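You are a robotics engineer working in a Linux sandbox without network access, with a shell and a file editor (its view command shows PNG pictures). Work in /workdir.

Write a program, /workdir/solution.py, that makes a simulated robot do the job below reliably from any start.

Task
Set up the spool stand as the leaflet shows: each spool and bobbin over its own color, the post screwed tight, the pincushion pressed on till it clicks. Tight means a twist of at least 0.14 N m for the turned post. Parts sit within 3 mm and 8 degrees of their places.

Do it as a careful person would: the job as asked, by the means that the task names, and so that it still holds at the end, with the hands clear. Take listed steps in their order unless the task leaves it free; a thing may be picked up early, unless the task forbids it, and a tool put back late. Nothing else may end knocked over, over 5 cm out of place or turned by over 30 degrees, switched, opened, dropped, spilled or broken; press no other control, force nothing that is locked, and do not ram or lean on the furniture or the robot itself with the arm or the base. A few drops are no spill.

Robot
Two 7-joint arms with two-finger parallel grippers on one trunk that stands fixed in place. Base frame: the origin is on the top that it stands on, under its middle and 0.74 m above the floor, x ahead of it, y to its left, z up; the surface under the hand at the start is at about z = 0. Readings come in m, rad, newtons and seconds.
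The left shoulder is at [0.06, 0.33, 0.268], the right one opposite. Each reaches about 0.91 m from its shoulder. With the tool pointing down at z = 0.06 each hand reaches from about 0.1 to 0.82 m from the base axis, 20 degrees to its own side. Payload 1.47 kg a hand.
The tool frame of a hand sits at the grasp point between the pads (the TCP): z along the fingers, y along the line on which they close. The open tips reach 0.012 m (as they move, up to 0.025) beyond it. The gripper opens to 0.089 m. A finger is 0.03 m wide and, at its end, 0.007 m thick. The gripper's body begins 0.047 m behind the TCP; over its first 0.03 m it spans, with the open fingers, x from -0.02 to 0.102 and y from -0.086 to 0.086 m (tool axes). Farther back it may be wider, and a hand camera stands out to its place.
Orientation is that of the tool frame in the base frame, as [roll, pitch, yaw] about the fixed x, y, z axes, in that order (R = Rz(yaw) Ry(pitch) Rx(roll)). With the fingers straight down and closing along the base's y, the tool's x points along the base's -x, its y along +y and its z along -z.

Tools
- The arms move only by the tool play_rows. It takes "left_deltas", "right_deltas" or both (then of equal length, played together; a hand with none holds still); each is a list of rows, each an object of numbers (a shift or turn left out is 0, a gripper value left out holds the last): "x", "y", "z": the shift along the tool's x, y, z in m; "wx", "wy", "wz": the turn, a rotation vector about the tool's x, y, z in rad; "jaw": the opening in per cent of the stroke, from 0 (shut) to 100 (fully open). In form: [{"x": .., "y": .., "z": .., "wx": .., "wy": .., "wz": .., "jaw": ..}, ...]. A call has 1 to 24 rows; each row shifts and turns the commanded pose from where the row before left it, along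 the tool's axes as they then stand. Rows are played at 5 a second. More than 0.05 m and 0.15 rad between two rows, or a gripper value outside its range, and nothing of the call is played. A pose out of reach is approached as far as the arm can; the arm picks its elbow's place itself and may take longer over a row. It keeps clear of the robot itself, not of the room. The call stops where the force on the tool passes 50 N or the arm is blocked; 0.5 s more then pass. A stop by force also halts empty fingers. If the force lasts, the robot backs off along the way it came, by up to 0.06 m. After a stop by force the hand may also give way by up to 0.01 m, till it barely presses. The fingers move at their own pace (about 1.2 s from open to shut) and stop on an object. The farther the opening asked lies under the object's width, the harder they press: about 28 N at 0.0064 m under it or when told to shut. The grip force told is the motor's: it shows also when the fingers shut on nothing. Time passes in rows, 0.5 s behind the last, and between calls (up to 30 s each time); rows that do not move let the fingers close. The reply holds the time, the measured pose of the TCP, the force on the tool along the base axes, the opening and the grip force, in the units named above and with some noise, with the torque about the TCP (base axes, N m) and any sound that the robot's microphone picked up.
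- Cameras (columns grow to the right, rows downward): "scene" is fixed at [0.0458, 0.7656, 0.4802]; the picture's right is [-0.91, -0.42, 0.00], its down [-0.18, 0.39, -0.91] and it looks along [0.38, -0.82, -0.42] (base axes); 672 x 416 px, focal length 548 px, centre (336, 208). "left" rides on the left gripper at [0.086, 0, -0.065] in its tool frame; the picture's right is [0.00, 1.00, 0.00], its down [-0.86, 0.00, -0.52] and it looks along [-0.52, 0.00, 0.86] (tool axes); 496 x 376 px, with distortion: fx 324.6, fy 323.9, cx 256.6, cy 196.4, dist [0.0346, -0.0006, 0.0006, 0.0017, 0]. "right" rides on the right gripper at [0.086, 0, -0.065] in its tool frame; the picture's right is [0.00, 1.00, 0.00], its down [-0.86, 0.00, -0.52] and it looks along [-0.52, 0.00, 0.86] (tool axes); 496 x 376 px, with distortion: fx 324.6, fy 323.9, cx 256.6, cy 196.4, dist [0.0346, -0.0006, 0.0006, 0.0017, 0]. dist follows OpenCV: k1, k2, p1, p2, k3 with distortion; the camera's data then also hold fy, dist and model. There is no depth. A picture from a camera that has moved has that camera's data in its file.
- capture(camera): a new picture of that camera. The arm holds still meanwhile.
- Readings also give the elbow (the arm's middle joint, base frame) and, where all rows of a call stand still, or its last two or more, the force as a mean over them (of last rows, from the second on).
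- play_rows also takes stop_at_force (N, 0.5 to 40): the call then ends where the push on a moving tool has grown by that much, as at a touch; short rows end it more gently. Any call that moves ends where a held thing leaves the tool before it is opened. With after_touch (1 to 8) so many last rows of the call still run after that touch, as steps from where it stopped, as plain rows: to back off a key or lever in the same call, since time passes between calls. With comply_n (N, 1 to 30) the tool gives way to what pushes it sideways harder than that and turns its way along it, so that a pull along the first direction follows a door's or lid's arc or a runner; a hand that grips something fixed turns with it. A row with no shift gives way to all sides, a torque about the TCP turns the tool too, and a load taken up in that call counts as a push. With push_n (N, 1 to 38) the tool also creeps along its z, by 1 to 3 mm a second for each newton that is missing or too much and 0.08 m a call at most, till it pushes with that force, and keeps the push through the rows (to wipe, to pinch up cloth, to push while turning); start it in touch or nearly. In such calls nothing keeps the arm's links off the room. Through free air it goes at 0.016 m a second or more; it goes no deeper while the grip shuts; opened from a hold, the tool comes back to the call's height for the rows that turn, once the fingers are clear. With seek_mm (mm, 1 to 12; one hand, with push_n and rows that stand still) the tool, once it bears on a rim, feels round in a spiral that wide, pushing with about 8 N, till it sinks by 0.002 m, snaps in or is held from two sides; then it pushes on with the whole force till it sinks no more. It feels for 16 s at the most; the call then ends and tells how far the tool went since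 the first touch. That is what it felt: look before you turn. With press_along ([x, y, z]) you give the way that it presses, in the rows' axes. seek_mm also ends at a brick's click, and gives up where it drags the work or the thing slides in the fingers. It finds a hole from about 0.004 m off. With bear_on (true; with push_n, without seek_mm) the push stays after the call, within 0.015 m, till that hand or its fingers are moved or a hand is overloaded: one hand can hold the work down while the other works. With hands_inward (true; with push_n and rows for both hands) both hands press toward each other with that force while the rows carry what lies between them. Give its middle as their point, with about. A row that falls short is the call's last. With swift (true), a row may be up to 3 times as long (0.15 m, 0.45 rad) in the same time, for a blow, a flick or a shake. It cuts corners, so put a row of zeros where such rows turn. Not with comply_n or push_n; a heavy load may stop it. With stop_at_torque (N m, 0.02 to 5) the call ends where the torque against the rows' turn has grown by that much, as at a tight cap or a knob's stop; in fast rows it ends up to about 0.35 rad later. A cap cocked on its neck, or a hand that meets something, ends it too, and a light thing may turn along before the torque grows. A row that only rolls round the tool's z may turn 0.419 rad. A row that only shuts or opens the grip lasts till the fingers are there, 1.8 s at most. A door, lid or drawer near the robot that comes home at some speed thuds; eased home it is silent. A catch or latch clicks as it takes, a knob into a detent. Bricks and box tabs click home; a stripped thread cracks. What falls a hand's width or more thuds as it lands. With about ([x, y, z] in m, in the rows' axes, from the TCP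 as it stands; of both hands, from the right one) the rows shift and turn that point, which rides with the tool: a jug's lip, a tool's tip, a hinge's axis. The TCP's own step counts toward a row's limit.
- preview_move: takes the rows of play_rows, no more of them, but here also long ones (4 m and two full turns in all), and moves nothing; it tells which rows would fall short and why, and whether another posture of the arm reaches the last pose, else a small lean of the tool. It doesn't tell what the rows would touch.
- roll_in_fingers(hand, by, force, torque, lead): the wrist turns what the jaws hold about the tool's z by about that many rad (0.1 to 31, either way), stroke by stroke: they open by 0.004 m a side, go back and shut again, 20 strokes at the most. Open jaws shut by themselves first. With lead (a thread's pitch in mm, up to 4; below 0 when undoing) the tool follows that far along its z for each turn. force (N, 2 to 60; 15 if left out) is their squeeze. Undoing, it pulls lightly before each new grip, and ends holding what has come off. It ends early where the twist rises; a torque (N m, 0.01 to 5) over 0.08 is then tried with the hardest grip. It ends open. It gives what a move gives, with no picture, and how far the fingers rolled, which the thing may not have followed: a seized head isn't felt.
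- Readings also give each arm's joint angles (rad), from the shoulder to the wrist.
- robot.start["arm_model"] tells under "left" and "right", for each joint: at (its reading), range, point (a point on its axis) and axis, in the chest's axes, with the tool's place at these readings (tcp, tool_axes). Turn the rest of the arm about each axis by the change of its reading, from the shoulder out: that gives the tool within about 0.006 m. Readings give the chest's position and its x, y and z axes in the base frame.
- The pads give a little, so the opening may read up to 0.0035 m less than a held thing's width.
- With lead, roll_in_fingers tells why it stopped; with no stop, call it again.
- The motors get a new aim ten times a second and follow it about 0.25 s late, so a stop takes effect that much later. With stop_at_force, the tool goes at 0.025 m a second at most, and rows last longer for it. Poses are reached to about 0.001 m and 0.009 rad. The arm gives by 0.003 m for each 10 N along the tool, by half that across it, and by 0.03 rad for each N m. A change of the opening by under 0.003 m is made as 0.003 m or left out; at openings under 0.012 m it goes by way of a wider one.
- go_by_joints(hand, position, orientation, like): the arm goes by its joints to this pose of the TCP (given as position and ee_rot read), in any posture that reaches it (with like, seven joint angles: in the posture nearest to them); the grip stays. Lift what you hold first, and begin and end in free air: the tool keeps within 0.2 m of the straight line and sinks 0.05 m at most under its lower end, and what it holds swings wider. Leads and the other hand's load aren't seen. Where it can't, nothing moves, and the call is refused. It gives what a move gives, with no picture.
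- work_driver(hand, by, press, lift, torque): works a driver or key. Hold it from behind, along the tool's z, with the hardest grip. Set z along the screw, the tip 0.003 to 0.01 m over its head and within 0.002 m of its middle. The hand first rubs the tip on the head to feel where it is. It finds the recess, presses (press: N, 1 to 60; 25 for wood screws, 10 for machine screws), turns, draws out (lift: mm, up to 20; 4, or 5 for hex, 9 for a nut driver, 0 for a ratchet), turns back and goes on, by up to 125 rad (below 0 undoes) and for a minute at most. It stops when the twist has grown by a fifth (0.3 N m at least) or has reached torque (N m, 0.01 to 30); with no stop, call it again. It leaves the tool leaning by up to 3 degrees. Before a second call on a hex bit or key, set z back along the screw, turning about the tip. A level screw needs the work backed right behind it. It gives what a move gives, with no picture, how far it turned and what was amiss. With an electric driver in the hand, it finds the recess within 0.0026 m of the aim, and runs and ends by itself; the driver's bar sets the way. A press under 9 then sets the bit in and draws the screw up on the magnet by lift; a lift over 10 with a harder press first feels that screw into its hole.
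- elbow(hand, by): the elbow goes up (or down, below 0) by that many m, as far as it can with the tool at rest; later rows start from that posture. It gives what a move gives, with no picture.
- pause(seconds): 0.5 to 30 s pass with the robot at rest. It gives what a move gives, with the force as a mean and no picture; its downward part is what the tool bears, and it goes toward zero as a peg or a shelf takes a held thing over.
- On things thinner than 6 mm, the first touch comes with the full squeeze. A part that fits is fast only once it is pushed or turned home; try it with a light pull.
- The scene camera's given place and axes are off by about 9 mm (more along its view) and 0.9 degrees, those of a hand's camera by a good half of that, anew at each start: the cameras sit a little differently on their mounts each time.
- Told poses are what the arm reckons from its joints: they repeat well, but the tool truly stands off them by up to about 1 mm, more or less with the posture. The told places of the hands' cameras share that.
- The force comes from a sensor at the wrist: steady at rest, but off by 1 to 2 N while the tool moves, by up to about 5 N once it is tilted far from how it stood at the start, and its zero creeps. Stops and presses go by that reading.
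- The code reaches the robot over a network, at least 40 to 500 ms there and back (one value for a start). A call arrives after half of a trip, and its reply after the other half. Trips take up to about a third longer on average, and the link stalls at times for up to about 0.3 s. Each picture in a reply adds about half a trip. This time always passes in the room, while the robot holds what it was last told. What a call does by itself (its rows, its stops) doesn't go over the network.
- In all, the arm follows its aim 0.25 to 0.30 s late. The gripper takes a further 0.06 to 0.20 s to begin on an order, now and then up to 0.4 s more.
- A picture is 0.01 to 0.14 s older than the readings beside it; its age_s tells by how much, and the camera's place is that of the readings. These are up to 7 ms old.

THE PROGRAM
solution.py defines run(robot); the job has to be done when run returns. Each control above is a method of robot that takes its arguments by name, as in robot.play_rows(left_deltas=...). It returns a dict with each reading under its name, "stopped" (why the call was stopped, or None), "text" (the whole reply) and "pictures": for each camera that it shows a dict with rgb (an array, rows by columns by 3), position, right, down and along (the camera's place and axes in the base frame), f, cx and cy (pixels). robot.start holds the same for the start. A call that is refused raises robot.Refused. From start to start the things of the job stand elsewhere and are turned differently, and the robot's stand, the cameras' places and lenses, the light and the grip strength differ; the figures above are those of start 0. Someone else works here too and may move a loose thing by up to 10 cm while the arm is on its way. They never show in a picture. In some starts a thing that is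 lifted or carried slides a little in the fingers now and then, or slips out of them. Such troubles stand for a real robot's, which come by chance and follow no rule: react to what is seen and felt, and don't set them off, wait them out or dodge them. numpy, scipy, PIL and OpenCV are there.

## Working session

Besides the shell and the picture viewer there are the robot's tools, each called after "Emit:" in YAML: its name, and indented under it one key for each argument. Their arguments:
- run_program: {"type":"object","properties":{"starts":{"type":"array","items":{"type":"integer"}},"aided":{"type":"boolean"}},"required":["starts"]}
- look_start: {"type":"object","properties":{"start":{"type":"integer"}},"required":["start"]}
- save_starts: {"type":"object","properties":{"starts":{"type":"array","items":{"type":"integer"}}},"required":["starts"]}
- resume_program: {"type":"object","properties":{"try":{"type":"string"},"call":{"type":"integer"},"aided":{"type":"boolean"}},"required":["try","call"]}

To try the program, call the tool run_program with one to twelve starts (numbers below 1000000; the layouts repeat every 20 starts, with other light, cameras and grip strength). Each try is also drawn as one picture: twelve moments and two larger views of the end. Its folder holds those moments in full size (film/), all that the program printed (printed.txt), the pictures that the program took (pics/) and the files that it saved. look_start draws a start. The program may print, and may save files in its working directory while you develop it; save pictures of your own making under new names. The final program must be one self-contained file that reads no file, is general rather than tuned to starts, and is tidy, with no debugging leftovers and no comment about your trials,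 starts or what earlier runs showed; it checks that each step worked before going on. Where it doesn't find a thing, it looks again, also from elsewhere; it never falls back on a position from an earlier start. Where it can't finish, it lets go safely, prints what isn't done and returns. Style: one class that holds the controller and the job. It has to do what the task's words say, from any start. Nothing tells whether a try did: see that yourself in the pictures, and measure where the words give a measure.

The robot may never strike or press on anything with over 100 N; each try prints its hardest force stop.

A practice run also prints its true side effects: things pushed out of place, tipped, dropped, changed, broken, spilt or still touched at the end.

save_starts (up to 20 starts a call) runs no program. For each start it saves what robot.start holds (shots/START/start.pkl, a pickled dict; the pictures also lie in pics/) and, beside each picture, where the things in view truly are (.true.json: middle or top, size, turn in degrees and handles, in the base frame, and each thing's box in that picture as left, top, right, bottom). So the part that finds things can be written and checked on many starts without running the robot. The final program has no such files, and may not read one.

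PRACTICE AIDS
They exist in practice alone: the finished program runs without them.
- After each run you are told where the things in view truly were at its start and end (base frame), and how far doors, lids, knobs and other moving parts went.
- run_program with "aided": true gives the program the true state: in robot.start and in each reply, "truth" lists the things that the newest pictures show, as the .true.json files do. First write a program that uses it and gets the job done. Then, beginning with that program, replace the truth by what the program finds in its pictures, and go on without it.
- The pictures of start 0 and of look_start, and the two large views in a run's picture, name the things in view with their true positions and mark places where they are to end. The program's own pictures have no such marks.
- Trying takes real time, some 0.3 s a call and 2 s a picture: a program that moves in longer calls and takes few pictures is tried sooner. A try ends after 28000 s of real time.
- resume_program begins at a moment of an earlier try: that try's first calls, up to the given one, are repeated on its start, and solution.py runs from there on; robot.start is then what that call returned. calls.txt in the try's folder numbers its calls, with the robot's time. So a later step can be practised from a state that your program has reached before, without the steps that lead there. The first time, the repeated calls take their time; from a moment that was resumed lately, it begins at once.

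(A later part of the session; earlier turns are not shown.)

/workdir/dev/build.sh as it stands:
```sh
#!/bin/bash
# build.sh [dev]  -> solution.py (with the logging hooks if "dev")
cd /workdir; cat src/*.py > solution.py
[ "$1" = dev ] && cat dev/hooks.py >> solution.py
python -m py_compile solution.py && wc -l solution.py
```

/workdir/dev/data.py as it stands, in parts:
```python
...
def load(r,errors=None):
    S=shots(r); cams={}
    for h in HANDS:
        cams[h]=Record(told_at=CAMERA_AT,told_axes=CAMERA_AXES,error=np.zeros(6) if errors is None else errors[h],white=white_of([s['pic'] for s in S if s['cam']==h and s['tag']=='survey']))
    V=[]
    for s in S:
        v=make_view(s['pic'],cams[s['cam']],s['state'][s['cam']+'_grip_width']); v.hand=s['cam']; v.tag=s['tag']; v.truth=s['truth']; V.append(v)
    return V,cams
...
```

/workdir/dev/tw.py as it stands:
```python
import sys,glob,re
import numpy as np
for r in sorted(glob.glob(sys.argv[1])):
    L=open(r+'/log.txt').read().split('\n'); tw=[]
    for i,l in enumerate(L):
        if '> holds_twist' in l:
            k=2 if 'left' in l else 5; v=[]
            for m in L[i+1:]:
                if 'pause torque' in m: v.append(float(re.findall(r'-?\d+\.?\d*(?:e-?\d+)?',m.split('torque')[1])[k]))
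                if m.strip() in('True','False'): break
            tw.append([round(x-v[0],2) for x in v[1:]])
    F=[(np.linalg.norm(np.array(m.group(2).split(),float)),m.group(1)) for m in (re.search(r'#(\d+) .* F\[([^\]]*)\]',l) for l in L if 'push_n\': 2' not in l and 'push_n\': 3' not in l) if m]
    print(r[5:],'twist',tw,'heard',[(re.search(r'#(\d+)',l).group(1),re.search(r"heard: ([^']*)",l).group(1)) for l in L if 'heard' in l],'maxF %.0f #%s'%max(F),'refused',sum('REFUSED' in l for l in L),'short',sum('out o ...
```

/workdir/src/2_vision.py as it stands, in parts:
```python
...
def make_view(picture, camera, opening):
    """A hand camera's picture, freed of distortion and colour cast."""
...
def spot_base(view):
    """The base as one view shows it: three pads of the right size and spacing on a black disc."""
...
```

```bash
cd /workdir; for s in 100 107; do echo == $s; grep -n -A14 -E '> (put_back|put_below)' runs/017_start$s/log.txt | cut -c1-200 | grep -v fit_ | head -60;  grep -n -B22 -A22 '> press_from_above' runs/017_start$s/log.txt | grep -v fit_ | cut -c1-220; done; python dev/tw.py 'runs/017*'
```

```text
== 100
254:  > put_back left
255-   #131 t378 play l 2  p[358.5  42.2 164.5] w29.5 F[ 0.2  0.  -0.1] q[ 0.45 -0.09  0.08  2.39  0.66  0.95  1.16]   
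256-   #132 t383 go_b l   p[233.5 131.  119.7] w29.5 F[ 0.1  0.2 -0.2] q[ 0.32  0.28  0.18  2.22  0.35  1.62 -2.85]   
257-   #133 t384 play l 2  p[232.9 130.5  93.9] w29.5 F[ 0.1  0.3 -0.1] q[ 0.33  0.35  0.18  2.23  0.34  1.56 -2.86]   
258-   #134 t390 play l 24 {'stop_at_force': 2.5} p[232.4 130.7  46.4] w29.5 F[0.1 0.2 0.1] q[ 0.33  0.47  0.18  2.22  0.33  1.44 -2.88]   
259-   #135 t393 play l 10 {'stop_at_force': 2.5} p[232.2 130.9  29. ] w29.5 F[0.2 0.3 0.7] q[ 0.33  0.52  0.18  2.22  0.33  1.4  -2.89] stopped in row 10 (left hand): the force on the tool changed by
260-   > release left
261-    #136 t394 play l 1  p[232.2 130.9  29. ] w53.6 F[0.1 0.1 0. ] q[ 0.33  0.52  0.18  2.22  0.33  1.4  -2.89]   
262-    #137 t396 play l 3  p[232.2 130.5  43.9] w53.6 F[0.  0.2 0. ] q[ 0.32  0.48  0.19  2.22  0.33  1.43 -2.88]   
263-    #138 t397 play l 3  p[232.5 130.9  94.1] w53.6 F[0.3 0.4 0. ] q[ 0.3   0.34  0.2   2.23  0.34  1.55 -2.86]   
264- > measure red spool
265-  #139 t398 play l 2  p[232.6 130.5 118.5] w53.6 F[ 0.1  0.2 -0.2] q[ 0.3   0.29  0.21  2.22  0.35  1.61 -2.84]   
266-  #140 t400 play l 1  p[232.7 130.6 119.3] w88.8 F[0.2 0.2 0. ] q[ 0.29  0.28  0.21  2.23  0.35  1.61 -2.84]   
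267-  #141 t403 go_b l   p[206.3 115.1 137.7] w88.8 F[-0.4  0.1  0.2] q[ 0.99 -0.61  0.04  2.85 -0.06  0.94 -1.04]   
268-  #142 t404 play l 2  p[205.9 115.6 112. ] w88.8 F[-0.5  0.2  0.2] q[ 0.98 -0.54  0.04  2.89 -0.06  0.83 -1.03]   
--
537:  > put_back right
538-   !! put_back RuntimeError('forced no back')
539:  > put_below right
540-   #268 t688 play r 24 {'stop_at_force': 3.0} p[326.7 -45.6  87.7] w20.0 F[ 0.2 -0.5  0.8] q[ 0.79 -0.02  0.02  2.52  0.    0.65  0.03] stopped in row 23 (right hand): the force on the tool change
541-   #269 t689 play r 24 {'stop_at_force': 3.0} p[326.7 -45.6  87.7] w20.0 F[ 0.3 -0.6  0.5] q[ 0.79 -0.02  0.02  2.52  0.    0.65  0.03] stopped in row 2 (right hand): the force on the tool changed
542-   > release right
543-    #270 t691 play r 1  p[326.7 -45.6  87.6] w44.0 F[ 0.4 -0.6  0.3] q[ 0.79 -0.02  0.02  2.52  0.    0.64  0.03]   
544-    #271 t692 play r 3  p[326.4 -45.8 102.4] w44.0 F[-0.3 -0.1 -0.2] q[ 0.79 -0.06  0.03  2.51  0.    0.69  0.03]   
545-    #272 t693 play r 3  p[326.2 -46.3 152.7] w44.0 F[-0.1 -0.4 -0.3] q[ 0.79 -0.16  0.03  2.45  0.    0.86  0.03]   
546- > measure yellow bobbin
547-  #273 t695 play r 1  p[326.3 -46.1 152.4] w88.8 F[-0.2 -0.2 -0.2] q[ 0.79 -0.16  0.03  2.45  0.    0.86  0.03]   
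548-  #274 t697 go_b r   p[345.8 -50.9 164.2] w88.8 F[-0.5  0.  -0.1] q[ 0.67 -0.12  0.07  2.36  0.09  0.95  0.95]   
549-  #275 capture right
550-  #276 t701 go_b r   p[322.1 -27.1 163.5] w88.8 F[-0.1 -0.5  0. ] q[ 0.81 -0.12  0.08  2.36 -0.06  0.94 -0.91]   
551-  #277 capture right
552-  > check_base
710-   base True [361.1 -16.   -0.3] 101.19 None
711-  #352 t868 play l 1  p[360.6 -16.1 175.6] w51.2 F[-0.2  0.  -0.1] q[ 0.89  0.02 -0.04  2.17  0.    0.94  0.06]   
712-  > thread_on left pincushion
713-   #353 t872 play l 20 {'stop_at_force': 3.0} p[360.9 -16.  153.6] w51.2 F[-0.9  0.4  0.3] q[ 0.88  0.06 -0.03  2.2   0.    0.88  0.06] stopped in row 14 (left hand): the force on the tool changed by as much as was a
714-   #354 t873 play l 9 {'stop_at_force': 3.0} p[360.8 -15.9 153.2] w51.2 F[-1.1  0.1 -0.6] q[ 0.88  0.06 -0.03  2.2   0.01  0.88  0.07] stopped in row 3 (left hand): the force on the tool changed by as much as was ask
715-   #355 t875 play l 6 {'push_n': 5, 'press_along': [0.0, -0.0, 1.0]} p[361. -16. 146.] w51.2 F[-2.5  2.2  6.2] q[ 0.88  0.07 -0.03  2.21  0.01  0.86  0.07]   
716-   #356 t876 play l 1  p[360.9 -15.9 146.1] w51.2 F[-0.6  0.2  0.7] q[ 0.88  0.07 -0.03  2.21  0.01  0.86  0.07]   
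717-  #357 t878 play l 4 {'push_n': 6, 'press_along': [0.0, -0.0, 1.0]} p[361.  -16.1 146. ] w51.2 F[-2.5  2.4  6.2] q[ 0.88  0.07 -0.03  2.21  0.01  0.86  0.07]   
718-  #358 t878 play l 1  p[360.9 -16.  146.1] w51.2 F[-0.6  0.5  0.7] q[ 0.88  0.07 -0.03  2.21  0.01  0.86  0.07]   
719-  > release left
720-   #359 t880 play l 1  p[360.9 -16.  146.1] w75.6 F[-0.2  0.   0.1] q[ 0.88  0.07 -0.03  2.21  0.01  0.86  0.07]   
721-   #360 t882 play l 4  p[360.9 -15.1 160.6] w75.6 F[-0.3 -0.1  0. ] q[ 0.88  0.04 -0.03  2.2   0.    0.9   0.07]   
722-   #361 t883 play l 3  p[360.4 -15.6 210.8] w75.6 F[-0.1  0.  -0.1] q[ 0.87 -0.02 -0.02  2.12  0.    1.04  0.07]   
723-  > confirm left pincushion
724-   #362 capture left
725-   > check_base
728-    base True [361.4 -15.9  -0.1] 101.17 None
729-   > sits pincushion
731-    True
732:  > press_from_above left pincushion
733-   #363 t884 play l 1  p[360.4 -15.7 210.5] w88.3 F[-0.3  0.1 -0.2] q[ 0.87 -0.02 -0.02  2.12  0.    1.04  0.07]   
734-   #364 t886 go_b l   p[361.7 -15.7 219.2] w88.3 F[-0.4  0.2 -0.1] q[ 0.87 -0.03 -0.02  2.1   0.    1.07 -0.2 ]   
735-   #365 t888 play l 1  p[361.9 -15.7 219.1] w0.0 F[-0.4  0.1  0. ] q[ 0.87 -0.02 -0.02  2.1   0.    1.07 -0.2 ]   
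736-   #366 t893 play l 20 {'stop_at_force': 3.0} p[361.4 -15.9 180.4] w0.0 F[-0.1  0.1  0.7] q[ 0.86  0.02 -0.01  2.16  0.    0.96 -0.19] stopped in row 20 (left hand): the force on the tool changed by as much as was as
737-   > press_on left
738-    #367 t895 play l 8 {'push_n': 24, 'press_along': [-0.0, -0.0, 1.0]} p[362.2 -17.2 178.9] w0.0 F[-7.2  7.3 23.9] q[ 0.86  0.02 -0.01  2.16  0.    0.96 -0.2 ]  ['heard: snap'] 
739-    #368 t896 play l 1  p[361.3 -16.4 179.1] w0.0 F[-0.3 -1.4  2.2] q[ 0.86  0.02 -0.01  2.17  0.    0.95 -0.2 ]   
740-   #369 t898 play l 4  p[361.  -15.9 243.5] w0.0 F[-0.3  0.  -0.1] q[ 0.85 -0.05  0.    2.05  0.    1.14 -0.19]   
741-  > confirm left pincushion
742-   #370 capture left
743-   > check_base
746-    base True [361.1 -16.3  -0.1] 101.14 None
747-   > sits pincushion
749-    True
750-> inspect
751- #371 t900 play l 1  p[361. -16. 243.] w88.8 F[-0.3  0.1 -0.2] q[ 0.85 -0.04  0.    2.05  0.    1.14 -0.19]   
752- #372 t904 go_b l   p[331.  459.2 359.5] w88.8 F[-0.3  0.  -0.1] q[-0.31 -0.6  -0.09  2.2  -0.05  1.54  0.14]   
753- #373 t906 go_b r   p[432.2 -58.8 212.2] w88.8 F[-0.7  0.  -0.4] q[0.41 0.07 0.13 2.   0.2  1.19 0.98]   
754- #374 capture right
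== 107
220:  > put_back left
221-   #118 t397 play l 2  p[308.1  50.6 169.3] w29.9 F[ 0.2  0.1 -0.8] q[ 0.75 -0.16  0.06  2.37  0.09  1.04  0.49]   
222-   #119 t399 go_b l   p[342.5 170.  115.1] w29.9 F[-0.1  0.3 -0.5] q[ 0.46 -0.26 -0.    2.65  0.15  0.82  0.88]   
223-   #120 t404 play l 24 {'stop_at_force': 2.5} p[343.5 169.7  68.8] w29.9 F[ 0.2  0.1 -0.5] q[ 0.46 -0.12  0.    2.69  0.18  0.66  0.85]   
224-   #121 t408 play l 10 {'stop_at_force': 2.5} p[343.7 170.1  51.3] w29.9 F[ 0.2  0.5 -0.2] q[ 0.46 -0.07  0.    2.7   0.2   0.59  0.84] stopped in row 10 (left hand): the force on the tool changed
225-   > release left
226-    #122 t409 play l 1  p[343.7 170.1  51.3] w53.9 F[ 0.2  0.3 -0.9] q[ 0.46 -0.06  0.    2.7   0.2   0.59  0.84]   
227-    #123 t411 play l 3  p[343.9 170.6  66.1] w53.9 F[ 0.1  0.4 -0.4] q[ 0.46 -0.11  0.    2.69  0.18  0.65  0.85]   
228-    #124 t412 play l 3  p[344.2 170.4 116.4] w53.9 F[ 0.1  0.1 -0.8] q[ 0.44 -0.26  0.01  2.64  0.15  0.83  0.88]   
229- > measure red spool
230-  #125 t414 play l 1  p[344.2 170.3 116.1] w88.9 F[ 0.   0.2 -0.8] q[ 0.44 -0.25  0.01  2.64  0.15  0.83  0.88]   
231-  #126 t416 go_b l   p[357.5 177.6 126.5] w88.9 F[-0.3  0.4 -0.2] q[ 0.43 -0.27  0.02  2.63  0.09  0.83  0.9 ]   
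232-  #127 capture left
233-  #128 t419 go_b l   p[349.9 151.5 126.3] w88.9 F[ 0.4  0.2 -0.3] q[ 0.56 -0.23  0.02  2.59 -0.04  0.85 -0.45]   
234-  #129 capture left
--
500:  > put_back right
501-   !! put_back RuntimeError('forced no back')
502:  > put_below right
503-   #251 t714 play r 24 {'stop_at_force': 3.0} p[228.5  74.  108.2] w20.5 F[ 1.1 -1.1  0.4] q[ 1.    0.02  0.15  2.43  0.14  0.59 -0.8 ] stopped in row 13 (right hand): the force on the tool change
504-   #252 t715 play r 24 {'stop_at_force': 3.0} p[228.8  73.1 105.4] w20.5 F[ 1.9 -2.6 -0.6] q[ 1.    0.03  0.15  2.43  0.14  0.59 -0.8 ] stopped in row 3 (right hand): the force on the tool changed
505-   > release right
506-    #253 t717 play r 1  p[228.4  73.9 106.3] w44.4 F[-0.1 -0.1 -0.1] q[ 1.    0.03  0.15  2.43  0.14  0.59 -0.8 ]   
507-    #254 t719 play r 3  p[228.4  73.5 120.8] w44.4 F[ 0.3 -0.3  0. ] q[ 1.   -0.01  0.15  2.42  0.14  0.64 -0.79]   
508-    #255 t720 play r 3  p[227.8  73.6 170.9] w44.4 F[ 0.   0.3 -0.2] q[ 0.99 -0.1   0.16  2.36  0.14  0.79 -0.78]   
509- > measure yellow bobbin
510-  #256 t722 play r 1  p[227.8  73.8 170.7] w88.4 F[0.1 0.3 0. ] q[ 0.99 -0.1   0.16  2.36  0.14  0.79 -0.78]   
511-  #257 t724 go_b r   p[ 432.2 -202.6  270.1] w88.4 F[0.6 0.3 0.4] q[ 0.29 -0.32  0.02  2.25  0.04  1.16 -0.38]   
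512-  #258 t727 go_b r   p[ 330.7 -499.1  359.7] w88.4 F[0.6 0.3 0.3] q[-0.39 -0.53 -0.12  2.15 -0.06  1.52  0.03]   
513-  #259 t730 go_b l   p[218.6  55.1 178.8] w88.9 F[ 0.2  0.  -0.3] q[ 1.04 -0.43  0.05  2.6  -0.06  1.02 -0.98]   
514-  #260 capture left
515-  #261 t734 go_b l   p[245.8  80.8 178.6] w88.9 F[-0.1 -0.3 -0.1] q[ 0.79 -0.49  0.08  2.64  0.14  1.    1.32]   
516-  #262 capture left
622-   base True [261.9  39.    0.1] 15.17 None
623-  #308 t851 play r 1  p[262.2  39.2 176. ] w50.8 F[ 0.9 -0.2  0.3] q[ 0.98 -0.1   0.09  2.31  0.01  0.93  0.01]   
624-  > thread_on right pincushion
625-   #309 t856 play r 20 {'stop_at_force': 3.0} p[262.   39.2 145.7] w50.8 F[ 0.3 -0.4  1. ] q[ 0.98 -0.05  0.09  2.35  0.01  0.84  0.02] stopped in row 18 (right hand): the force on the tool changed by as much as was 
626-   #310 t857 play r 5 {'stop_at_force': 3.0} p[262.   39.2 145.7] w50.8 F[ 0.4 -0.4  1.2] q[ 0.98 -0.05  0.09  2.35  0.01  0.84  0.02] stopped in row 3 (right hand): the force on the tool changed by as much as was as
627-  #311 t859 play r 4 {'push_n': 6, 'press_along': [-0.0, 0.0, 1.0]} p[262.   39.4 145.6] w50.8 F[-1.1 -2.9  6.8] q[ 0.97 -0.05  0.09  2.35  0.01  0.84  0.02]   
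628-  #312 t860 play r 1  p[261.8  39.1 146.2] w50.8 F[ 0.7 -0.3  0.1] q[ 0.97 -0.05  0.1   2.35  0.01  0.84  0.02]   
629-  > release right
630-   #313 t862 play r 1  p[261.8  39.1 146.3] w75.2 F[ 0.7 -0.2  0.5] q[ 0.97 -0.05  0.1   2.35  0.01  0.84  0.02]   
631-   #314 t863 play r 4  p[262.6  39.4 161. ] w75.2 F[ 0.7 -0.1  0.3] q[ 0.97 -0.08  0.1   2.33  0.01  0.89  0.01]   
632-   #315 t865 play r 3  p[261.8  39.4 211.8] w75.2 F[ 0.7 -0.2  0.4] q[ 0.96 -0.14  0.1   2.25  0.02  1.04  0.01]   
633-  > confirm right pincushion
634-   #316 capture right
635-   > check_base
638-    base True [262.   39.1   0. ] 15.19 None
639-   > sits pincushion
641-    True
642:  > press_from_above right pincushion
643-   #317 t867 play r 1  p[261.7  39.5 211.4] w88.9 F[ 0.4 -0.3  0.4] q[ 0.96 -0.14  0.1   2.25  0.02  1.04  0.01]   
644-   #318 t868 go_b r   p[262.   39.4 219.7] w88.9 F[0.8 0.1 0.6] q[ 0.96 -0.15  0.1   2.23  0.02  1.06  0.01]   
645-   #319 t870 play r 1  p[261.9  39.4 219.3] w0.0 F[0.9 0.  0.5] q[ 0.96 -0.15  0.1   2.23  0.02  1.06  0.01]   
646-   #320 t876 play r 20 {'stop_at_force': 3.0} p[262.2  39.5 180.4] w0.0 F[ 0.4 -0.3  0.7] q[ 0.96 -0.1   0.11  2.3   0.01  0.95  0.01] stopped in row 20 (right hand): the force on the tool changed by as much as was a
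647-   > press_on right
648-    #321 t878 play r 8 {'push_n': 24, 'press_along': [-0.0, 0.0, 1.0]} p[263.3  40.9 179.2] w0.0 F[-3.1 -8.2 23.9] q[ 0.96 -0.1   0.11  2.3   0.01  0.94  0.02]  ['heard: snap'] 
649-    #322 t880 play r 1  p[262.4  39.9 179.4] w0.0 F[0.8 0.9 2.3] q[ 0.96 -0.1   0.11  2.3   0.01  0.94  0.02]   
650-   #323 t881 play r 4  p[261.5  38.4 242.8] w0.0 F[ 0.2 -0.2 -0.3] q[ 0.95 -0.18  0.12  2.19  0.02  1.13  0.01]   
651-  > confirm right pincushion
652-   #324 capture right
653-   > check_base
656-    base True [261.9  39.2  -0. ] 15.22 None
657-   > sits pincushion
659-    True
660-> inspect
661- #325 t884 play r 1  p[261.5  38.5 242.5] w88.9 F[ 0.4 -0.2  0. ] q[ 0.95 -0.18  0.12  2.19  0.02  1.13  0.01]   
662- #326 t886 go_b r   p[334.2  80.1 212.7] w88.9 F[ 0.5 -0.2  0.5] q[0.88 0.26 0.07 1.73 0.08 1.36 0.4 ]   
663- #327 capture right
664- > check_base
017_start100 twist [[0.22]] heard [('367', 'snap')] maxF 7 #357 refused 0 short 0 cpu 147
017_start107 twist [[0.22]] heard [('321', 'snap')] maxF 7 #311 refused 1 short 0 cpu 136
```

View /workdir/runs/017_start100/film.png

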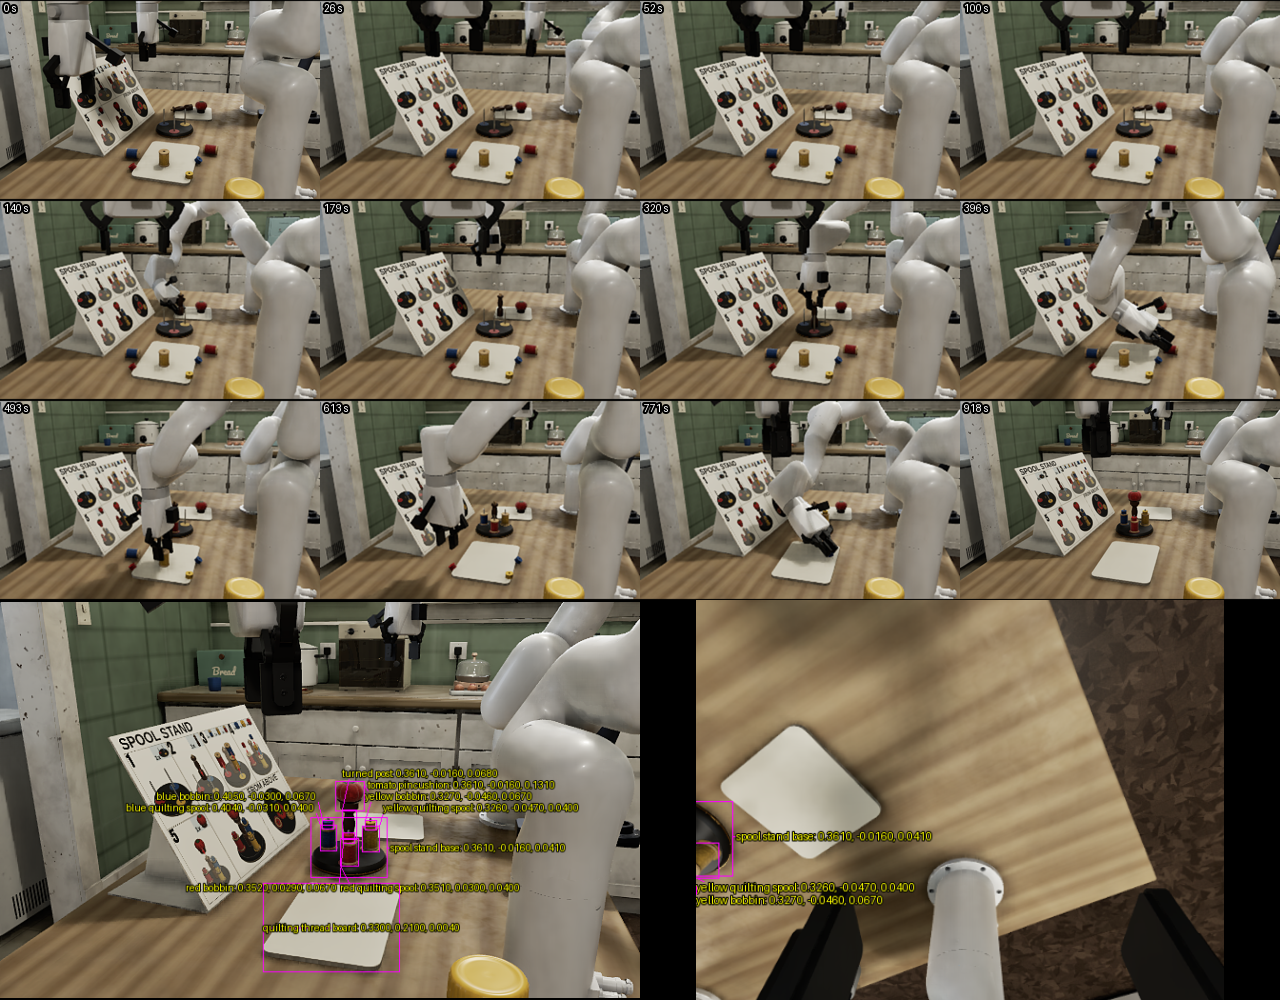

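```bash
cd /workdir; bash dev/build.sh; rm -rf src_018; cp -r src src_018; cp solution.py src_018/final.txt; grep -nE 'open\(|pickle|truth|import ' solution.py; grep -n '#' solution.py; md5sum solution.py
```

```text
1987 solution.py
8:from contextlib import suppress
9:from itertools import product
10:from types import SimpleNamespace as Record
12:import cv2
13:import numpy as np
14:from scipy.optimize import least_squares
15:from scipy.spatial.transform import Rotation
21:# The robot, and the postures that its arms keep to.
27:# The room kept to flat surfaces and while travelling, and the height from which a part is approached.
29:# How often a step is gone through, and how often a part is tried each time.
31:# In N m: the twist that counts as tight, and the one that the post is screwed to.
34:# The sizes of the base, the boards and the leaflet. In a picture a pad's radius looks EDGE_SWELL larger.
41:# ---- Geometry and the shapes of the parts
141:# In the order of the leaflet's steps.
181:# ---- Finding things in pictures
734:# ---- Arm postures, free ways and grasps
850:# The room beside and behind the table, and the mast between the arms.
1196:    # ---- The job
1512:    # ---- Planning
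1629:    # ---- Seeing
1834:    # ---- Moving
0188f8a47970d2ecf16909aa74c615f9  solution.py
```

Emit:
run_program:
  starts: [200,201,202,203,204,205,206,207,208,209,210,211]

```text
start 200: the program ran to its end; ended at 678 s after 293 calls; force stops 0; side effects: none; picture: runs/018_start200/film.png
truly, at the start (base frame, m): spool stand base middle [0.361, -0.016, 0.041], turned -109.0 degrees; red quilting spool middle [0.215, 0.131, 0.015], turned 87.0 degrees; red bobbin middle [0.416, 0.281, 0.011], turned -82.0 degrees; yellow quilting spool middle [0.335, 0.244, 0.029], turned 100.0 degrees; yellow bobbin middle [0.256, 0.289, 0.014], turned 84.0 degrees; blue quilting spool middle [0.44, 0.216, 0.015], turned 95.0 degrees; blue bobbin middle [0.244, 0.199, 0.011], turned 105.0 degrees; turned post middle [0.374, -0.225, 0.02], turned 114.0 degrees; tomato pincushion middle [0.288, -0.229, 0.032], turned -105.0 degrees; spool stand leaflet middle [0.602, 0.014, 0.133], turned -96.0 degrees; pincushion board middle [0.32, -0.218, 0.004], turned -84.0 degrees; quilting thread board middle [0.33, 0.21, 0.004], turned -90.0 degrees
truly, at the end (base frame, m): spool stand base middle [0.361, -0.016, 0.041], turned -109.0 degrees; red quilting spool middle [0.353, 0.03, 0.04], turned -45.0 degrees; red bobbin middle [0.352, 0.029, 0.067], turned -119.0 degrees; yellow quilting spool middle [0.326, -0.047, 0.04], turned 7.0 degrees; yellow bobbin middle [0.327, -0.047, 0.067], turned 52.0 degrees; blue quilting spool middle [0.404, -0.032, 0.04], turned 15.0 degrees; blue bobbin middle [0.405, -0.031, 0.067], turned 166.0 degrees; turned post middle [0.361, -0.016, 0.068], turned -68.0 degrees; tomato pincushion middle [0.361, -0.016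, 0.131], turned -85.0 degrees; quilting thread board middle [0.33, 0.21, 0.004], turned -90.0 degrees
The post is in place.
The red spool is in place.
The yellow spool is in place.
The blue spool is in place.
The red bobbin is in place.
The yellow bobbin is in place.
The blue bobbin is in place.
The pincushion is in place.
The spool stand is set up.

start 201: the program ran to its end; ended at 859 s after 314 calls; force stops 0; side effects: none; picture: runs/018_start201/film.png
truly, at the start (base frame, m): spool stand base middle [0.29, -0.11, 0.041], turned -90.0 degrees; red quilting spool middle [0.17, 0.03, 0.015], turned -88.0 degrees; red bobbin middle [0.213, 0.13, 0.014], turned -38.0 degrees; yellow quilting spool middle [0.302, 0.135, 0.029], turned 131.0 degrees; yellow bobbin middle [0.228, 0.068, 0.014], turned -112.0 degrees; blue quilting spool middle [0.256, 0.011, 0.029], turned 119.0 degrees; blue bobbin middle [0.356, 0.234, 0.01], turned -23.0 degrees; turned post middle [0.343, -0.248, 0.021], turned 7.0 degrees; tomato pincushion middle [0.252, -0.238, 0.032], turned -174.0 degrees; spool stand leaflet middle [0.532, -0.237, 0.133], turned -93.0 degrees; pincushion board middle [0.289, -0.301, 0.004], turned -89.0 degrees; quilting thread board middle [0.28, 0.11, 0.004], turned -90.0 degrees
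truly, at the end (base frame, m): spool stand base middle [0.29, -0.11, 0.041], turned -90.0 degrees; red quilting spool middle [0.266, -0.07, 0.04], turned -89.0 degrees; red bobbin middle [0.267, -0.07, 0.067], turned -48.0 degrees; yellow quilting spool middle [0.267, -0.151, 0.04], turned 75.0 degrees; yellow bobbin middle [0.267, -0.15, 0.067], turned -140.0 degrees; blue quilting spool middle [0.336, -0.109, 0.04], turned 146.0 degrees; blue bobbin middle [0.336, -0.11, 0.067], turned 150.0 degrees; turned post middle [0.29, -0.11, 0.068], turned -1.0 degrees; tomato pincushion middle [0.29, -0.11, 0.131], turned 25.0 degrees; pincushion board middle [0.289, -0.301, 0.004], turned -89.0 degrees; spool stand leaflet middle [0.532, -0.237, 0.133], turned -93.0 degrees
The post is in place.
The red spool is in place.
The yellow spool is in place.
The blue spool is in place.
The red bobbin is in place.
The yellow bobbin is in place.
The blue bobbin is in place.
The pincushion is in place.
The spool stand is set up.

start 202: the program ran to its end; ended at 679 s after 293 calls; force stops 0; side effects: none; picture: runs/018_start202/film.png
truly, at the start (base frame, m): spool stand base middle [0.323, -0.076, 0.041], turned -83.0 degrees; red quilting spool middle [0.318, 0.132, 0.029], turned -51.0 degrees; red bobbin middle [0.319, 0.277, 0.01], turned -38.0 degrees; yellow quilting spool middle [0.439, 0.284, 0.015], turned 115.0 degrees; blue quilting spool middle [0.329, 0.229, 0.029], turned -180.0 degrees; blue bobbin middle [0.272, 0.044, 0.011], turned -170.0 degrees; turned post middle [0.319, -0.345, 0.018], turned 22.0 degrees; tomato pincushion middle [0.356, -0.266, 0.032], turned -97.0 degrees; quilting thread board middle [0.33, 0.16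, 0.004], turned -90.0 degrees; spool stand leaflet middle [0.59, 0.013, 0.133], turned -80.0 degrees; pincushion board middle [0.33, -0.25, 0.004], turned -90.0 degrees
truly, at the end (base frame, m): spool stand base middle [0.323, -0.076, 0.041], turned -83.0 degrees; red quilting spool middle [0.295, -0.038, 0.04], turned -89.0 degrees; red bobbin middle [0.297, -0.039, 0.067], turned 159.0 degrees; yellow quilting spool middle [0.305, -0.119, 0.04], turned 105.0 degrees; yellow bobbin middle [0.306, -0.118, 0.067], turned 48.0 degrees; blue quilting spool middle [0.37, -0.071, 0.04], turned -140.0 degrees; blue bobbin middle [0.369, -0.071, 0.067], turned 120.0 degrees; turned post middle [0.323, -0.076, 0.068], turned -173.0 degrees; tomato pincushion middle [0.323, -0.076, 0.131], turned -59.0 degrees; pincushion board middle [0.33, -0.25, 0.004], turned -90.0 degrees
The post is in place.
The red spool is in place.
The yellow spool is in place.
The blue spool is in place.
The red bobbin is in place.
The yellow bobbin is in place.
The blue bobbin is in place.
The pincushion is in place.
The spool stand is set up.

start 203: the program ran to its end; ended at 690 s after 283 calls; force stops 0; side effects: none; picture: runs/018_start203/film.png
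truly, at the start (base frame, m): spool stand base middle [0.301, -0.062, 0.041], turned 112.0 degrees; red quilting spool middle [0.408, 0.233, 0.029], turned -26.0 degrees; red bobbin middle [0.342, 0.278, 0.01], turned -170.0 degrees; yellow quilting spool middle [0.303, 0.218, 0.029], turned 119.0 degrees; yellow bobbin middle [0.243, 0.198, 0.01], turned -72.0 degrees; blue quilting spool middle [0.406, 0.139, 0.029], turned 33.0 degrees; blue bobbin middle [0.297, 0.07, 0.014], turned 143.0 degrees; turned post middle [0.419, -0.24, 0.021], turned 171.0 degrees; tomato pincushion middle [0.359, -0.273, 0.032], turned 103.0 degrees; quilting thread board middle [0.33, 0.16, 0.004], turned -90.0 degrees; spool stand leaflet middle [0.601, -0.082, 0.133], turned -84.0 degrees; pincushion board middle [0.354, -0.263, 0.004], turned -82.0 degrees
truly, at the end (base frame, m): spool stand base middle [0.301, -0.062, 0.041], turned 112.0 degrees; red quilting spool middle [0.338, -0.09, 0.04], turned -65.0 degrees; red bobbin middle [0.337, -0.091, 0.067], turned -105.0 degrees; yellow quilting spool middle [0.308, -0.016, 0.04], turned -161.0 degrees; yellow bobbin middle [0.307, -0.016, 0.067], turned -28.0 degrees; blue quilting spool middle [0.258, -0.08, 0.04], turned -61.0 degrees; blue bobbin middle [0.258, -0.079, 0.067], turned -166.0 degrees; turned post middle [0.301, -0.062, 0.068], turned 4.0 degrees; tomato pincushion middle [0.301, -0.062, 0.131], turned 137.0 degrees; pincushion board middle [0.354, -0.263, 0.004], turned -82.0 degrees
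The post is in place.
The red spool is in place.
The yellow spool is in place.
The blue spool is in place.
The red bobbin is in place.
The yellow bobbin is in place.
The blue bobbin is in place.
The pincushion is in place.
The spool stand is set up.

start 204: the program ran to its end; ended at 767 s after 335 calls; force stops 0; side effects: none; picture: runs/018_start204/film.png
truly, at the start (base frame, m): spool stand base middle [0.353, -0.001, 0.041], turned -91.0 degrees; red quilting spool middle [0.341, 0.11, 0.029], turned -169.0 degrees; red bobbin middle [0.38, 0.179, 0.014], turned 81.0 degrees; yellow quilting spool middle [0.317, 0.218, 0.029], turned 96.0 degrees; yellow bobbin middle [0.393, 0.279, 0.014], turned 75.0 degrees; blue quilting spool middle [0.294, 0.355, 0.015], turned 176.0 degrees; blue bobbin middle [0.396, 0.134, 0.014], turned -159.0 degrees; turned post middle [0.342, -0.125, 0.019], turned -41.0 degrees; tomato pincushion middle [0.327, -0.361, 0.024], turned 18.0 degrees; pincushion board middle [0.33, -0.2, 0.004], turned -90.0 degrees; spool stand leaflet middle [0.555, 0.049, 0.133], turned -85.0 degrees; quilting thread board middle [0.33, 0.21, 0.004], turned -90.0 degrees
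truly, at the end (base frame, m): spool stand base middle [0.353, -0.001, 0.041], turned -91.0 degrees; red quilting spool middle [0.331, 0.04, 0.04], turned -160.0 degrees; red bobbin middle [0.332, 0.039, 0.067], turned 105.0 degrees; yellow quilting spool middle [0.329, -0.041, 0.04], turned 14.0 degrees; yellow bobbin middle [0.329, -0.041, 0.067], turned -56.0 degrees; blue quilting spool middle [0.4, -0.003, 0.04], turned -45.0 degrees; blue bobbin middle [0.4, -0.002, 0.067], turned -132.0 degrees; turned post middle [0.353, -0.001, 0.068], turned -124.0 degrees; tomato pincushion middle [0.353, -0.001, 0.131], turned 144.0 degrees; quilting thread board middle [0.33, 0.21, 0.004], turned -90.0 degrees
The post is in place.
The red spool is in place.
The yellow spool is in place.
The blue spool is in place.
The red bobbin is in place.
The yellow bobbin is in place.
The blue bobbin is in place.
The pincushion is in place.
The spool stand is set up.

start 205: the program ran to its end; ended at 997 s after 395 calls; force stops 0; side effects: none; picture: runs/018_start205/film.png
truly, at the start (base frame, m): spool stand base middle [0.223, -0.119, 0.041], turned -89.0 degrees; red quilting spool middle [0.358, -0.013, 0.015], turned -167.0 degrees; red bobbin middle [0.145, 0.0, 0.006], turned 161.0 degrees; yellow quilting spool middle [0.12, 0.164, 0.015], turned 81.0 degrees; yellow bobbin middle [0.245, 0.065, 0.014], turned 35.0 degrees; blue quilting spool middle [0.283, 0.164, 0.029], turned -164.0 degrees; blue bobbin middle [0.298, 0.06, 0.014], turned 80.0 degrees; turned post middle [0.308, -0.313, 0.019], turned -49.0 degrees; tomato pincushion middle [0.268, -0.465, 0.024], turned -106.0 degrees; spool stand leaflet middle [0.519, -0.025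, 0.133], turned -88.0 degrees; pincushion board middle [0.235, -0.301, 0.004], turned -85.0 degrees; quilting thread board middle [0.23, 0.11, 0.004], turned -90.0 degrees
truly, at the end (base frame, m): spool stand base middle [0.223, -0.119, 0.041], turned -89.0 degrees; red quilting spool middle [0.2, -0.079, 0.04], turned 45.0 degrees; red bobbin middle [0.2, -0.08, 0.067], turned 87.0 degrees; yellow quilting spool middle [0.202, -0.159, 0.04], turned -149.0 degrees; yellow bobbin middle [0.201, -0.16, 0.067], turned 121.0 degrees; blue quilting spool middle [0.269, -0.119, 0.04], turned -142.0 degrees; blue bobbin middle [0.269, -0.119, 0.067], turned 107.0 degrees; turned post middle [0.223, -0.119, 0.068], turned 46.0 degrees; tomato pincushion middle [0.223, -0.119, 0.131], turned -124.0 degrees; pincushion board middle [0.235, -0.301, 0.004], turned -85.0 degrees
The post is in place.
The red spool is in place.
The yellow spool: it has slipped out of the fingers
The yellow spool: the fingers didn't shut on it
The yellow spool is in place.
The blue spool is in place.
The red bobbin is in place.
The yellow bobbin is in place.
The blue bobbin is in place.
The pincushion is in place.
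The spool stand is set up.

start 206: the program ran to its end; ended at 789 s after 320 calls; force stops 0; side effects: none; picture: runs/018_start206/film.png
truly, at the start (base frame, m): spool stand base middle [0.329, -0.062, 0.041], turned 167.0 degrees; red quilting spool middle [0.302, 0.186, 0.029], turned -164.0 degrees; red bobbin middle [0.289, 0.277, 0.01], turned -165.0 degrees; yellow quilting spool middle [0.401, 0.265, 0.029], turned 48.0 degrees; yellow bobbin middle [0.244, 0.088, 0.011], turned 102.0 degrees; blue quilting spool middle [0.353, 0.08, 0.029], turned 56.0 degrees; blue bobbin middle [0.426, 0.165, 0.01], turned -89.0 degrees; turned post middle [0.307, -0.288, 0.021], turned -128.0 degrees; tomato pincushion middle [0.397, -0.248, 0.032], turned 72.0 degrees; pincushion board middle [0.334, -0.256, 0.004], turned -90.0 degrees; quilting thread board middle [0.33, 0.16, 0.004], turned -90.0 degrees; spool stand leaflet middle [0.597, 0.066, 0.133], turned -84.0 degrees
truly, at the end (base frame, m): spool stand base middle [0.329, -0.062, 0.041], turned 167.0 degrees; red quilting spool middle [0.373, -0.049, 0.04], turned -134.0 degrees; red bobbin middle [0.372, -0.049, 0.067], turned 141.0 degrees; yellow quilting spool middle [0.294, -0.031, 0.04], turned 9.0 degrees; yellow bobbin middle [0.295, -0.03, 0.067], turned -114.0 degrees; blue quilting spool middle [0.318, -0.108, 0.04], turned 18.0 degrees; blue bobbin middle [0.318, -0.107, 0.067], turned -77.0 degrees; turned post middle [0.329, -0.062, 0.068], turned -18.0 degrees; tomato pincushion middle [0.329, -0.062, 0.131], turned 101.0 degrees; pincushion board middle [0.334, -0.256, 0.004], turned -90.0 degrees
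The post is in place.
The red spool is in place.
The yellow spool is in place.
The blue spool is in place.
The red bobbin is in place.
The yellow bobbin is in place.
The blue bobbin is in place.
The pincushion is in place.
The spool stand is set up.

start 207: the program ran to its end; ended at 873 s after 361 calls; force stops 0; side effects: none; picture: runs/018_start207/film.png
truly, at the start (base frame, m): spool stand base middle [0.262, 0.039, 0.041], turned 165.0 degrees; red quilting spool middle [0.341, 0.168, 0.029], turned -169.0 degrees; red bobbin middle [0.204, 0.226, 0.014], turned 148.0 degrees; yellow quilting spool middle [0.341, 0.338, 0.029], turned -25.0 degrees; yellow bobbin middle [0.204, 0.157, 0.014], turned 155.0 degrees; blue quilting spool middle [0.39, 0.203, 0.015], turned -96.0 degrees; blue bobbin middle [0.225, 0.376, 0.011], turned 17.0 degrees; turned post middle [0.313, -0.236, 0.019], turned 1.0 degrees; tomato pincushion middle [0.335, -0.106, 0.032], turned 39.0 degrees; spool stand leaflet middle [0.56, 0.1, 0.133], turned -90.0 degrees; quilting thread board middle [0.28, 0.26, 0.004], turned -90.0 degrees; pincushion board middle [0.272, -0.151, 0.004], turned -93.0 degrees
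truly, at the end (base frame, m): spool stand base middle [0.262, 0.039, 0.041], turned 165.0 degrees; red quilting spool middle [0.307, 0.051, 0.04], turned -153.0 degrees; red bobbin middle [0.306, 0.051, 0.067], turned 121.0 degrees; yellow quilting spool middle [0.23, 0.072, 0.04], turned -73.0 degrees; yellow bobbin middle [0.23, 0.071, 0.067], turned -166.0 degrees; blue quilting spool middle [0.25, -0.005, 0.04], turned 125.0 degrees; blue bobbin middle [0.251, -0.006, 0.067], turned -15.0 degrees; turned post middle [0.262, 0.039, 0.068], turned 102.0 degrees; tomato pincushion middle [0.262, 0.039, 0.131], turned 73.0 degrees; quilting thread board middle [0.28, 0.26, 0.004], turned -90.0 degrees
The post: it has slipped out of the fingers
The post is in place.
The red spool is in place.
The yellow spool is in place.
The blue spool is in place.
The red bobbin is in place.
The yellow bobbin is in place.
The blue bobbin is in place.
The pincushion is in place.
The spool stand is set up.

start 208: the program ran to its end; ended at 882 s after 367 calls; force stops 0; side effects: none; picture: runs/018_start208/film.png
truly, at the start (base frame, m): spool stand base middle [0.306, -0.094, 0.041], turned -86.0 degrees; red quilting spool middle [0.358, 0.025, 0.029], turned -23.0 degrees; red bobbin middle [0.258, 0.201, 0.014], turned -81.0 degrees; yellow quilting spool middle [0.258, 0.125, 0.029], turned -171.0 degrees; yellow bobbin middle [0.183, 0.15, 0.01], turned -90.0 degrees; blue quilting spool middle [0.267, 0.042, 0.029], turned -77.0 degrees; blue bobbin middle [0.201, 0.068, 0.014], turned 15.0 degrees; turned post middle [0.268, -0.361, 0.021], turned -120.0 degrees; tomato pincushion middle [0.371, -0.2, 0.023], turned -15.0 degrees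; spool stand leaflet middle [0.524, -0.071, 0.133], turned -91.0 degrees; quilting thread board middle [0.28, 0.11, 0.004], turned -90.0 degrees; pincushion board middle [0.288, -0.315, 0.004], turned -78.0 degrees
truly, at the end (base frame, m): spool stand base middle [0.253, -0.11, 0.041], turned -89.0 degrees; red quilting spool middle [0.229, -0.07, 0.04], turned -57.0 degrees; red bobbin middle [0.229, -0.07, 0.067], turned -44.0 degrees; yellow quilting spool middle [0.23, -0.151, 0.04], turned -59.0 degrees; yellow bobbin middle [0.23, -0.15, 0.067], turned 113.0 degrees; blue quilting spool middle [0.299, -0.11, 0.04], turned -43.0 degrees; blue bobbin middle [0.299, -0.109, 0.067], turned 87.0 degrees; turned post middle [0.253, -0.11, 0.068], turned -11.0 degrees; tomato pincushion middle [0.253, -0.11, 0.131], turned 36.0 degrees; pincushion board middle [0.288, -0.315, 0.004], turned -78.0 degrees
The post is in place.
The red spool is in place.
The yellow spool is in place.
The blue spool is in place.
The red bobbin is in place.
The yellow bobbin is in place.
The blue bobbin is in place.
The pincushion is in place.
The spool stand is set up.

start 209: the program ran to its end; ended at 792 s after 336 calls; force stops 0; side effects: none; picture: runs/018_start209/film.png
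truly, at the start (base frame, m): spool stand base middle [0.258, -0.118, 0.041], turned -170.0 degrees; red quilting spool middle [0.267, 0.021, 0.029], turned 113.0 degrees; red bobbin middle [0.363, 0.065, 0.01], turned -106.0 degrees; yellow quilting spool middle [0.32, 0.18, 0.029], turned -99.0 degrees; yellow bobbin middle [0.359, -0.01, 0.006], turned 88.0 degrees; blue quilting spool middle [0.349, 0.124, 0.029], turned -24.0 degrees; blue bobbin middle [0.206, 0.105, 0.014], turned -2.0 degrees; turned post middle [0.29, -0.426, 0.013], turned -102.0 degrees; tomato pincushion middle [0.226, -0.31, 0.032], turned -113.0 degrees; spool stand leaflet middle [0.536, -0.184, 0.133], turned -97.0 degrees; pincushion board middle [0.28, -0.3, 0.004], turned -90.0 degrees; quilting thread board middle [0.274, 0.117, 0.004], turned -99.0 degrees
truly, at the end (base frame, m): spool stand base middle [0.258, -0.118, 0.041], turned -170.0 degrees; red quilting spool middle [0.294, -0.088, 0.04], turned 171.0 degrees; red bobbin middle [0.292, -0.089, 0.067], turned -149.0 degrees; yellow quilting spool middle [0.214, -0.103, 0.04], turned 132.0 degrees; yellow bobbin middle [0.214, -0.103, 0.067], turned 112.0 degrees; blue quilting spool middle [0.265, -0.164, 0.04], turned -42.0 degrees; blue bobbin middle [0.266, -0.164, 0.067], turned -23.0 degrees; turned post middle [0.258, -0.118, 0.068], turned 105.0 degrees; tomato pincushion middle [0.258, -0.118, 0.131], turned -19.0 degrees; pincushion board middle [0.28, -0.3, 0.004], turned -90.0 degrees
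The post is in place.
The red spool is in place.
The yellow spool is in place.
The blue spool is in place.
The red bobbin is in place.
The yellow bobbin is in place.
The blue bobbin is in place.
The pincushion is in place.
The spool stand is set up.

start 210: the program ran to its end; ended at 1130 s after 461 calls; force stops 0; side effects: none; picture: runs/018_start210/film.png
truly, at the start (base frame, m): spool stand base middle [0.321, -0.016, 0.041], turned 0.0 degrees; red quilting spool middle [0.275, 0.269, 0.029], turned -114.0 degrees; red bobbin middle [0.243, 0.221, 0.01], turned -103.0 degrees; yellow quilting spool middle [0.377, 0.232, 0.029], turned -164.0 degrees; yellow bobbin middle [0.244, 0.329, 0.01], turned -139.0 degrees; blue quilting spool middle [0.288, 0.125, 0.029], turned -114.0 degrees; blue bobbin middle [0.415, 0.183, 0.011], turned -121.0 degrees; turned post middle [0.39, -0.235, 0.021], turned -21.0 degrees; tomato pincushion middle [0.207, -0.212, 0.023], turned 76.0 degrees; quilting thread board middle [0.33, 0.21, 0.004], turned -90.0 degrees; spool stand leaflet middle [0.556, 0.009, 0.133], turned -88.0 degrees; pincushion board middle [0.328, -0.218, 0.004], turned -99.0 degrees
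truly, at the end (base frame, m): spool stand base middle [0.321, -0.016, 0.041], turned 0.0 degrees; red quilting spool middle [0.28, -0.038, 0.04], turned 154.0 degrees; red bobbin middle [0.281, -0.038, 0.067], turned -48.0 degrees; yellow quilting spool middle [0.361, -0.04, 0.04], turned -156.0 degrees; yellow bobbin middle [0.361, -0.039, 0.067], turned -170.0 degrees; blue quilting spool middle [0.321, 0.031, 0.04], turned -21.0 degrees; blue bobbin middle [0.321, 0.03, 0.067], turned -155.0 degrees; turned post middle [0.321, -0.016, 0.068], turned -22.0 degrees; tomato pincushion middle [0.321, -0.016, 0.131], turned -105.0 degrees; quilting thread board middle [0.33, 0.21, 0.004], turned -90.0 degrees
The post: it has slipped out of the fingers
The post is in place.
The red spool is in place.
The yellow spool is in place.
The blue spool is in place.
The red bobbin is in place.
The yellow bobbin: it has slipped out of the fingers
The yellow bobbin is in place.
The blue bobbin: it has slipped out of the fingers
The blue bobbin is in place.
The pincushion is in place.
The spool stand is set up.

start 211: the program ran to its end; ended at 905 s after 348 calls; force stops 0; side effects: none; picture: runs/018_start211/film.png
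truly, at the start (base frame, m): spool stand base middle [0.248, -0.165, 0.041], turned 101.0 degrees; red quilting spool middle [0.293, -0.001, 0.029], turned 88.0 degrees; red bobbin middle [0.275, 0.098, 0.014], turned -178.0 degrees; yellow quilting spool middle [0.281, 0.16, 0.029], turned 38.0 degrees; yellow bobbin middle [0.34, 0.003, 0.014], turned 25.0 degrees; blue quilting spool middle [0.345, 0.125, 0.029], turned 87.0 degrees; blue bobbin middle [0.256, -0.066, 0.01], turned -177.0 degrees; turned post middle [0.273, -0.427, 0.02], turned 38.0 degrees; tomato pincushion middle [0.285, -0.352, 0.032], turned -66.0 degrees; spool stand leaflet middle [0.537, -0.107, 0.133], turned -89.0 degrees; quilting thread board middle [0.28, 0.06, 0.004], turned -90.0 degrees; pincushion board middle [0.267, -0.361, 0.004], turned -83.0 degrees
truly, at the end (base frame, m): spool stand base middle [0.248, -0.165, 0.041], turned 101.0 degrees; red quilting spool middle [0.279, -0.2, 0.04], turned 54.0 degrees; red bobbin middle [0.279, -0.2, 0.067], turned 158.0 degrees; yellow quilting spool middle [0.264, -0.121, 0.04], turned 145.0 degrees; yellow bobbin middle [0.264, -0.121, 0.067], turned -16.0 degrees; blue quilting spool middle [0.203, -0.173, 0.04], turned 120.0 degrees; blue bobbin middle [0.203, -0.174, 0.067], turned 17.0 degrees; turned post middle [0.248, -0.165, 0.068], turned 126.0 degrees; tomato pincushion middle [0.248, -0.165, 0.131], turned -87.0 degrees; pincushion board middle [0.267, -0.361, 0.004], turned -83.0 degrees
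The post is in place.
The red spool is in place.
The yellow spool is in place.
The blue spool is in place.
The red bobbin is in place.
The yellow bobbin is in place.
The blue bobbin is in place.
The pincushion is in place.
The spool stand is set up.
```

```bash
cd /workdir; cat > dev/bt.py <<'E'
import sys,glob,json,cv2,numpy as np
exec(open('src_018/final.txt').read())
calls={int(l.split()[0]):l.split()[1] for l in open(sys.argv[1]+'/calls.txt') if l.split()[0].isdigit()}
last=None
for f in sorted(glob.glob(sys.argv[1]+'/pics/*.png')):
    if 'scene' in f or '/000' in f: continue
    j=json.load(open(f[:-3]+'json')); j={k:(np.array(v) if isinstance(v,list) else v) for k,v in j.items()}
    if last is None: print(list(j))
    j['rgb']=cv2.imread(f)[...,::-1]
    cam=Record(told_at=np.array([.0858,0,-.0651]),told_axes=np.array([[0,1,0],[-.8563,0,-.5165],[-.5165,0,.8563]]).T,error=np.zeros(6),white=np.ones(3))
    b=spot_base(make_view(j,cam,0.088)); last=1
    n=int(f.split('/')[-1][:3])
    if b: print(f.split('/')[-1],calls.get(n),np.round(b.at[:2]*1e3))
E
python dev/bt.py runs/018_start208 2>&1 | tail -32
```

```text
['position', 'right', 'down', 'along', 'f', 'cx', 'cy', 'fy', 'dist', 'model', 'age_s']
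008_left.png 18.7 [299. -96.]
014_right.png 32.7 [311. -87.]
017_right.png 36.1 [306. -97.]
022_right.png 45.0 [ 256. -114.]
024_right.png 52.0 [ 251. -101.]
028_right.png 60.7 [ 257. -113.]
031_right.png 63.7 [ 252. -109.]
033_right.png 73.3 [ 257. -104.]
037_left.png 82.7 [ 254. -116.]
040_left.png 118.3 [ 246. -115.]
044_left.png 127.4 [ 253. -107.]
046_left.png 129.3 [ 260. -111.]
049_left.png 137.7 [ 248. -109.]
127_right.png 386.0 [ 251. -111.]
145_right.png 422.3 [ 254. -110.]
164_left.png 468.3 [ 253. -116.]
406_right.png None [ 251. -117.]
```

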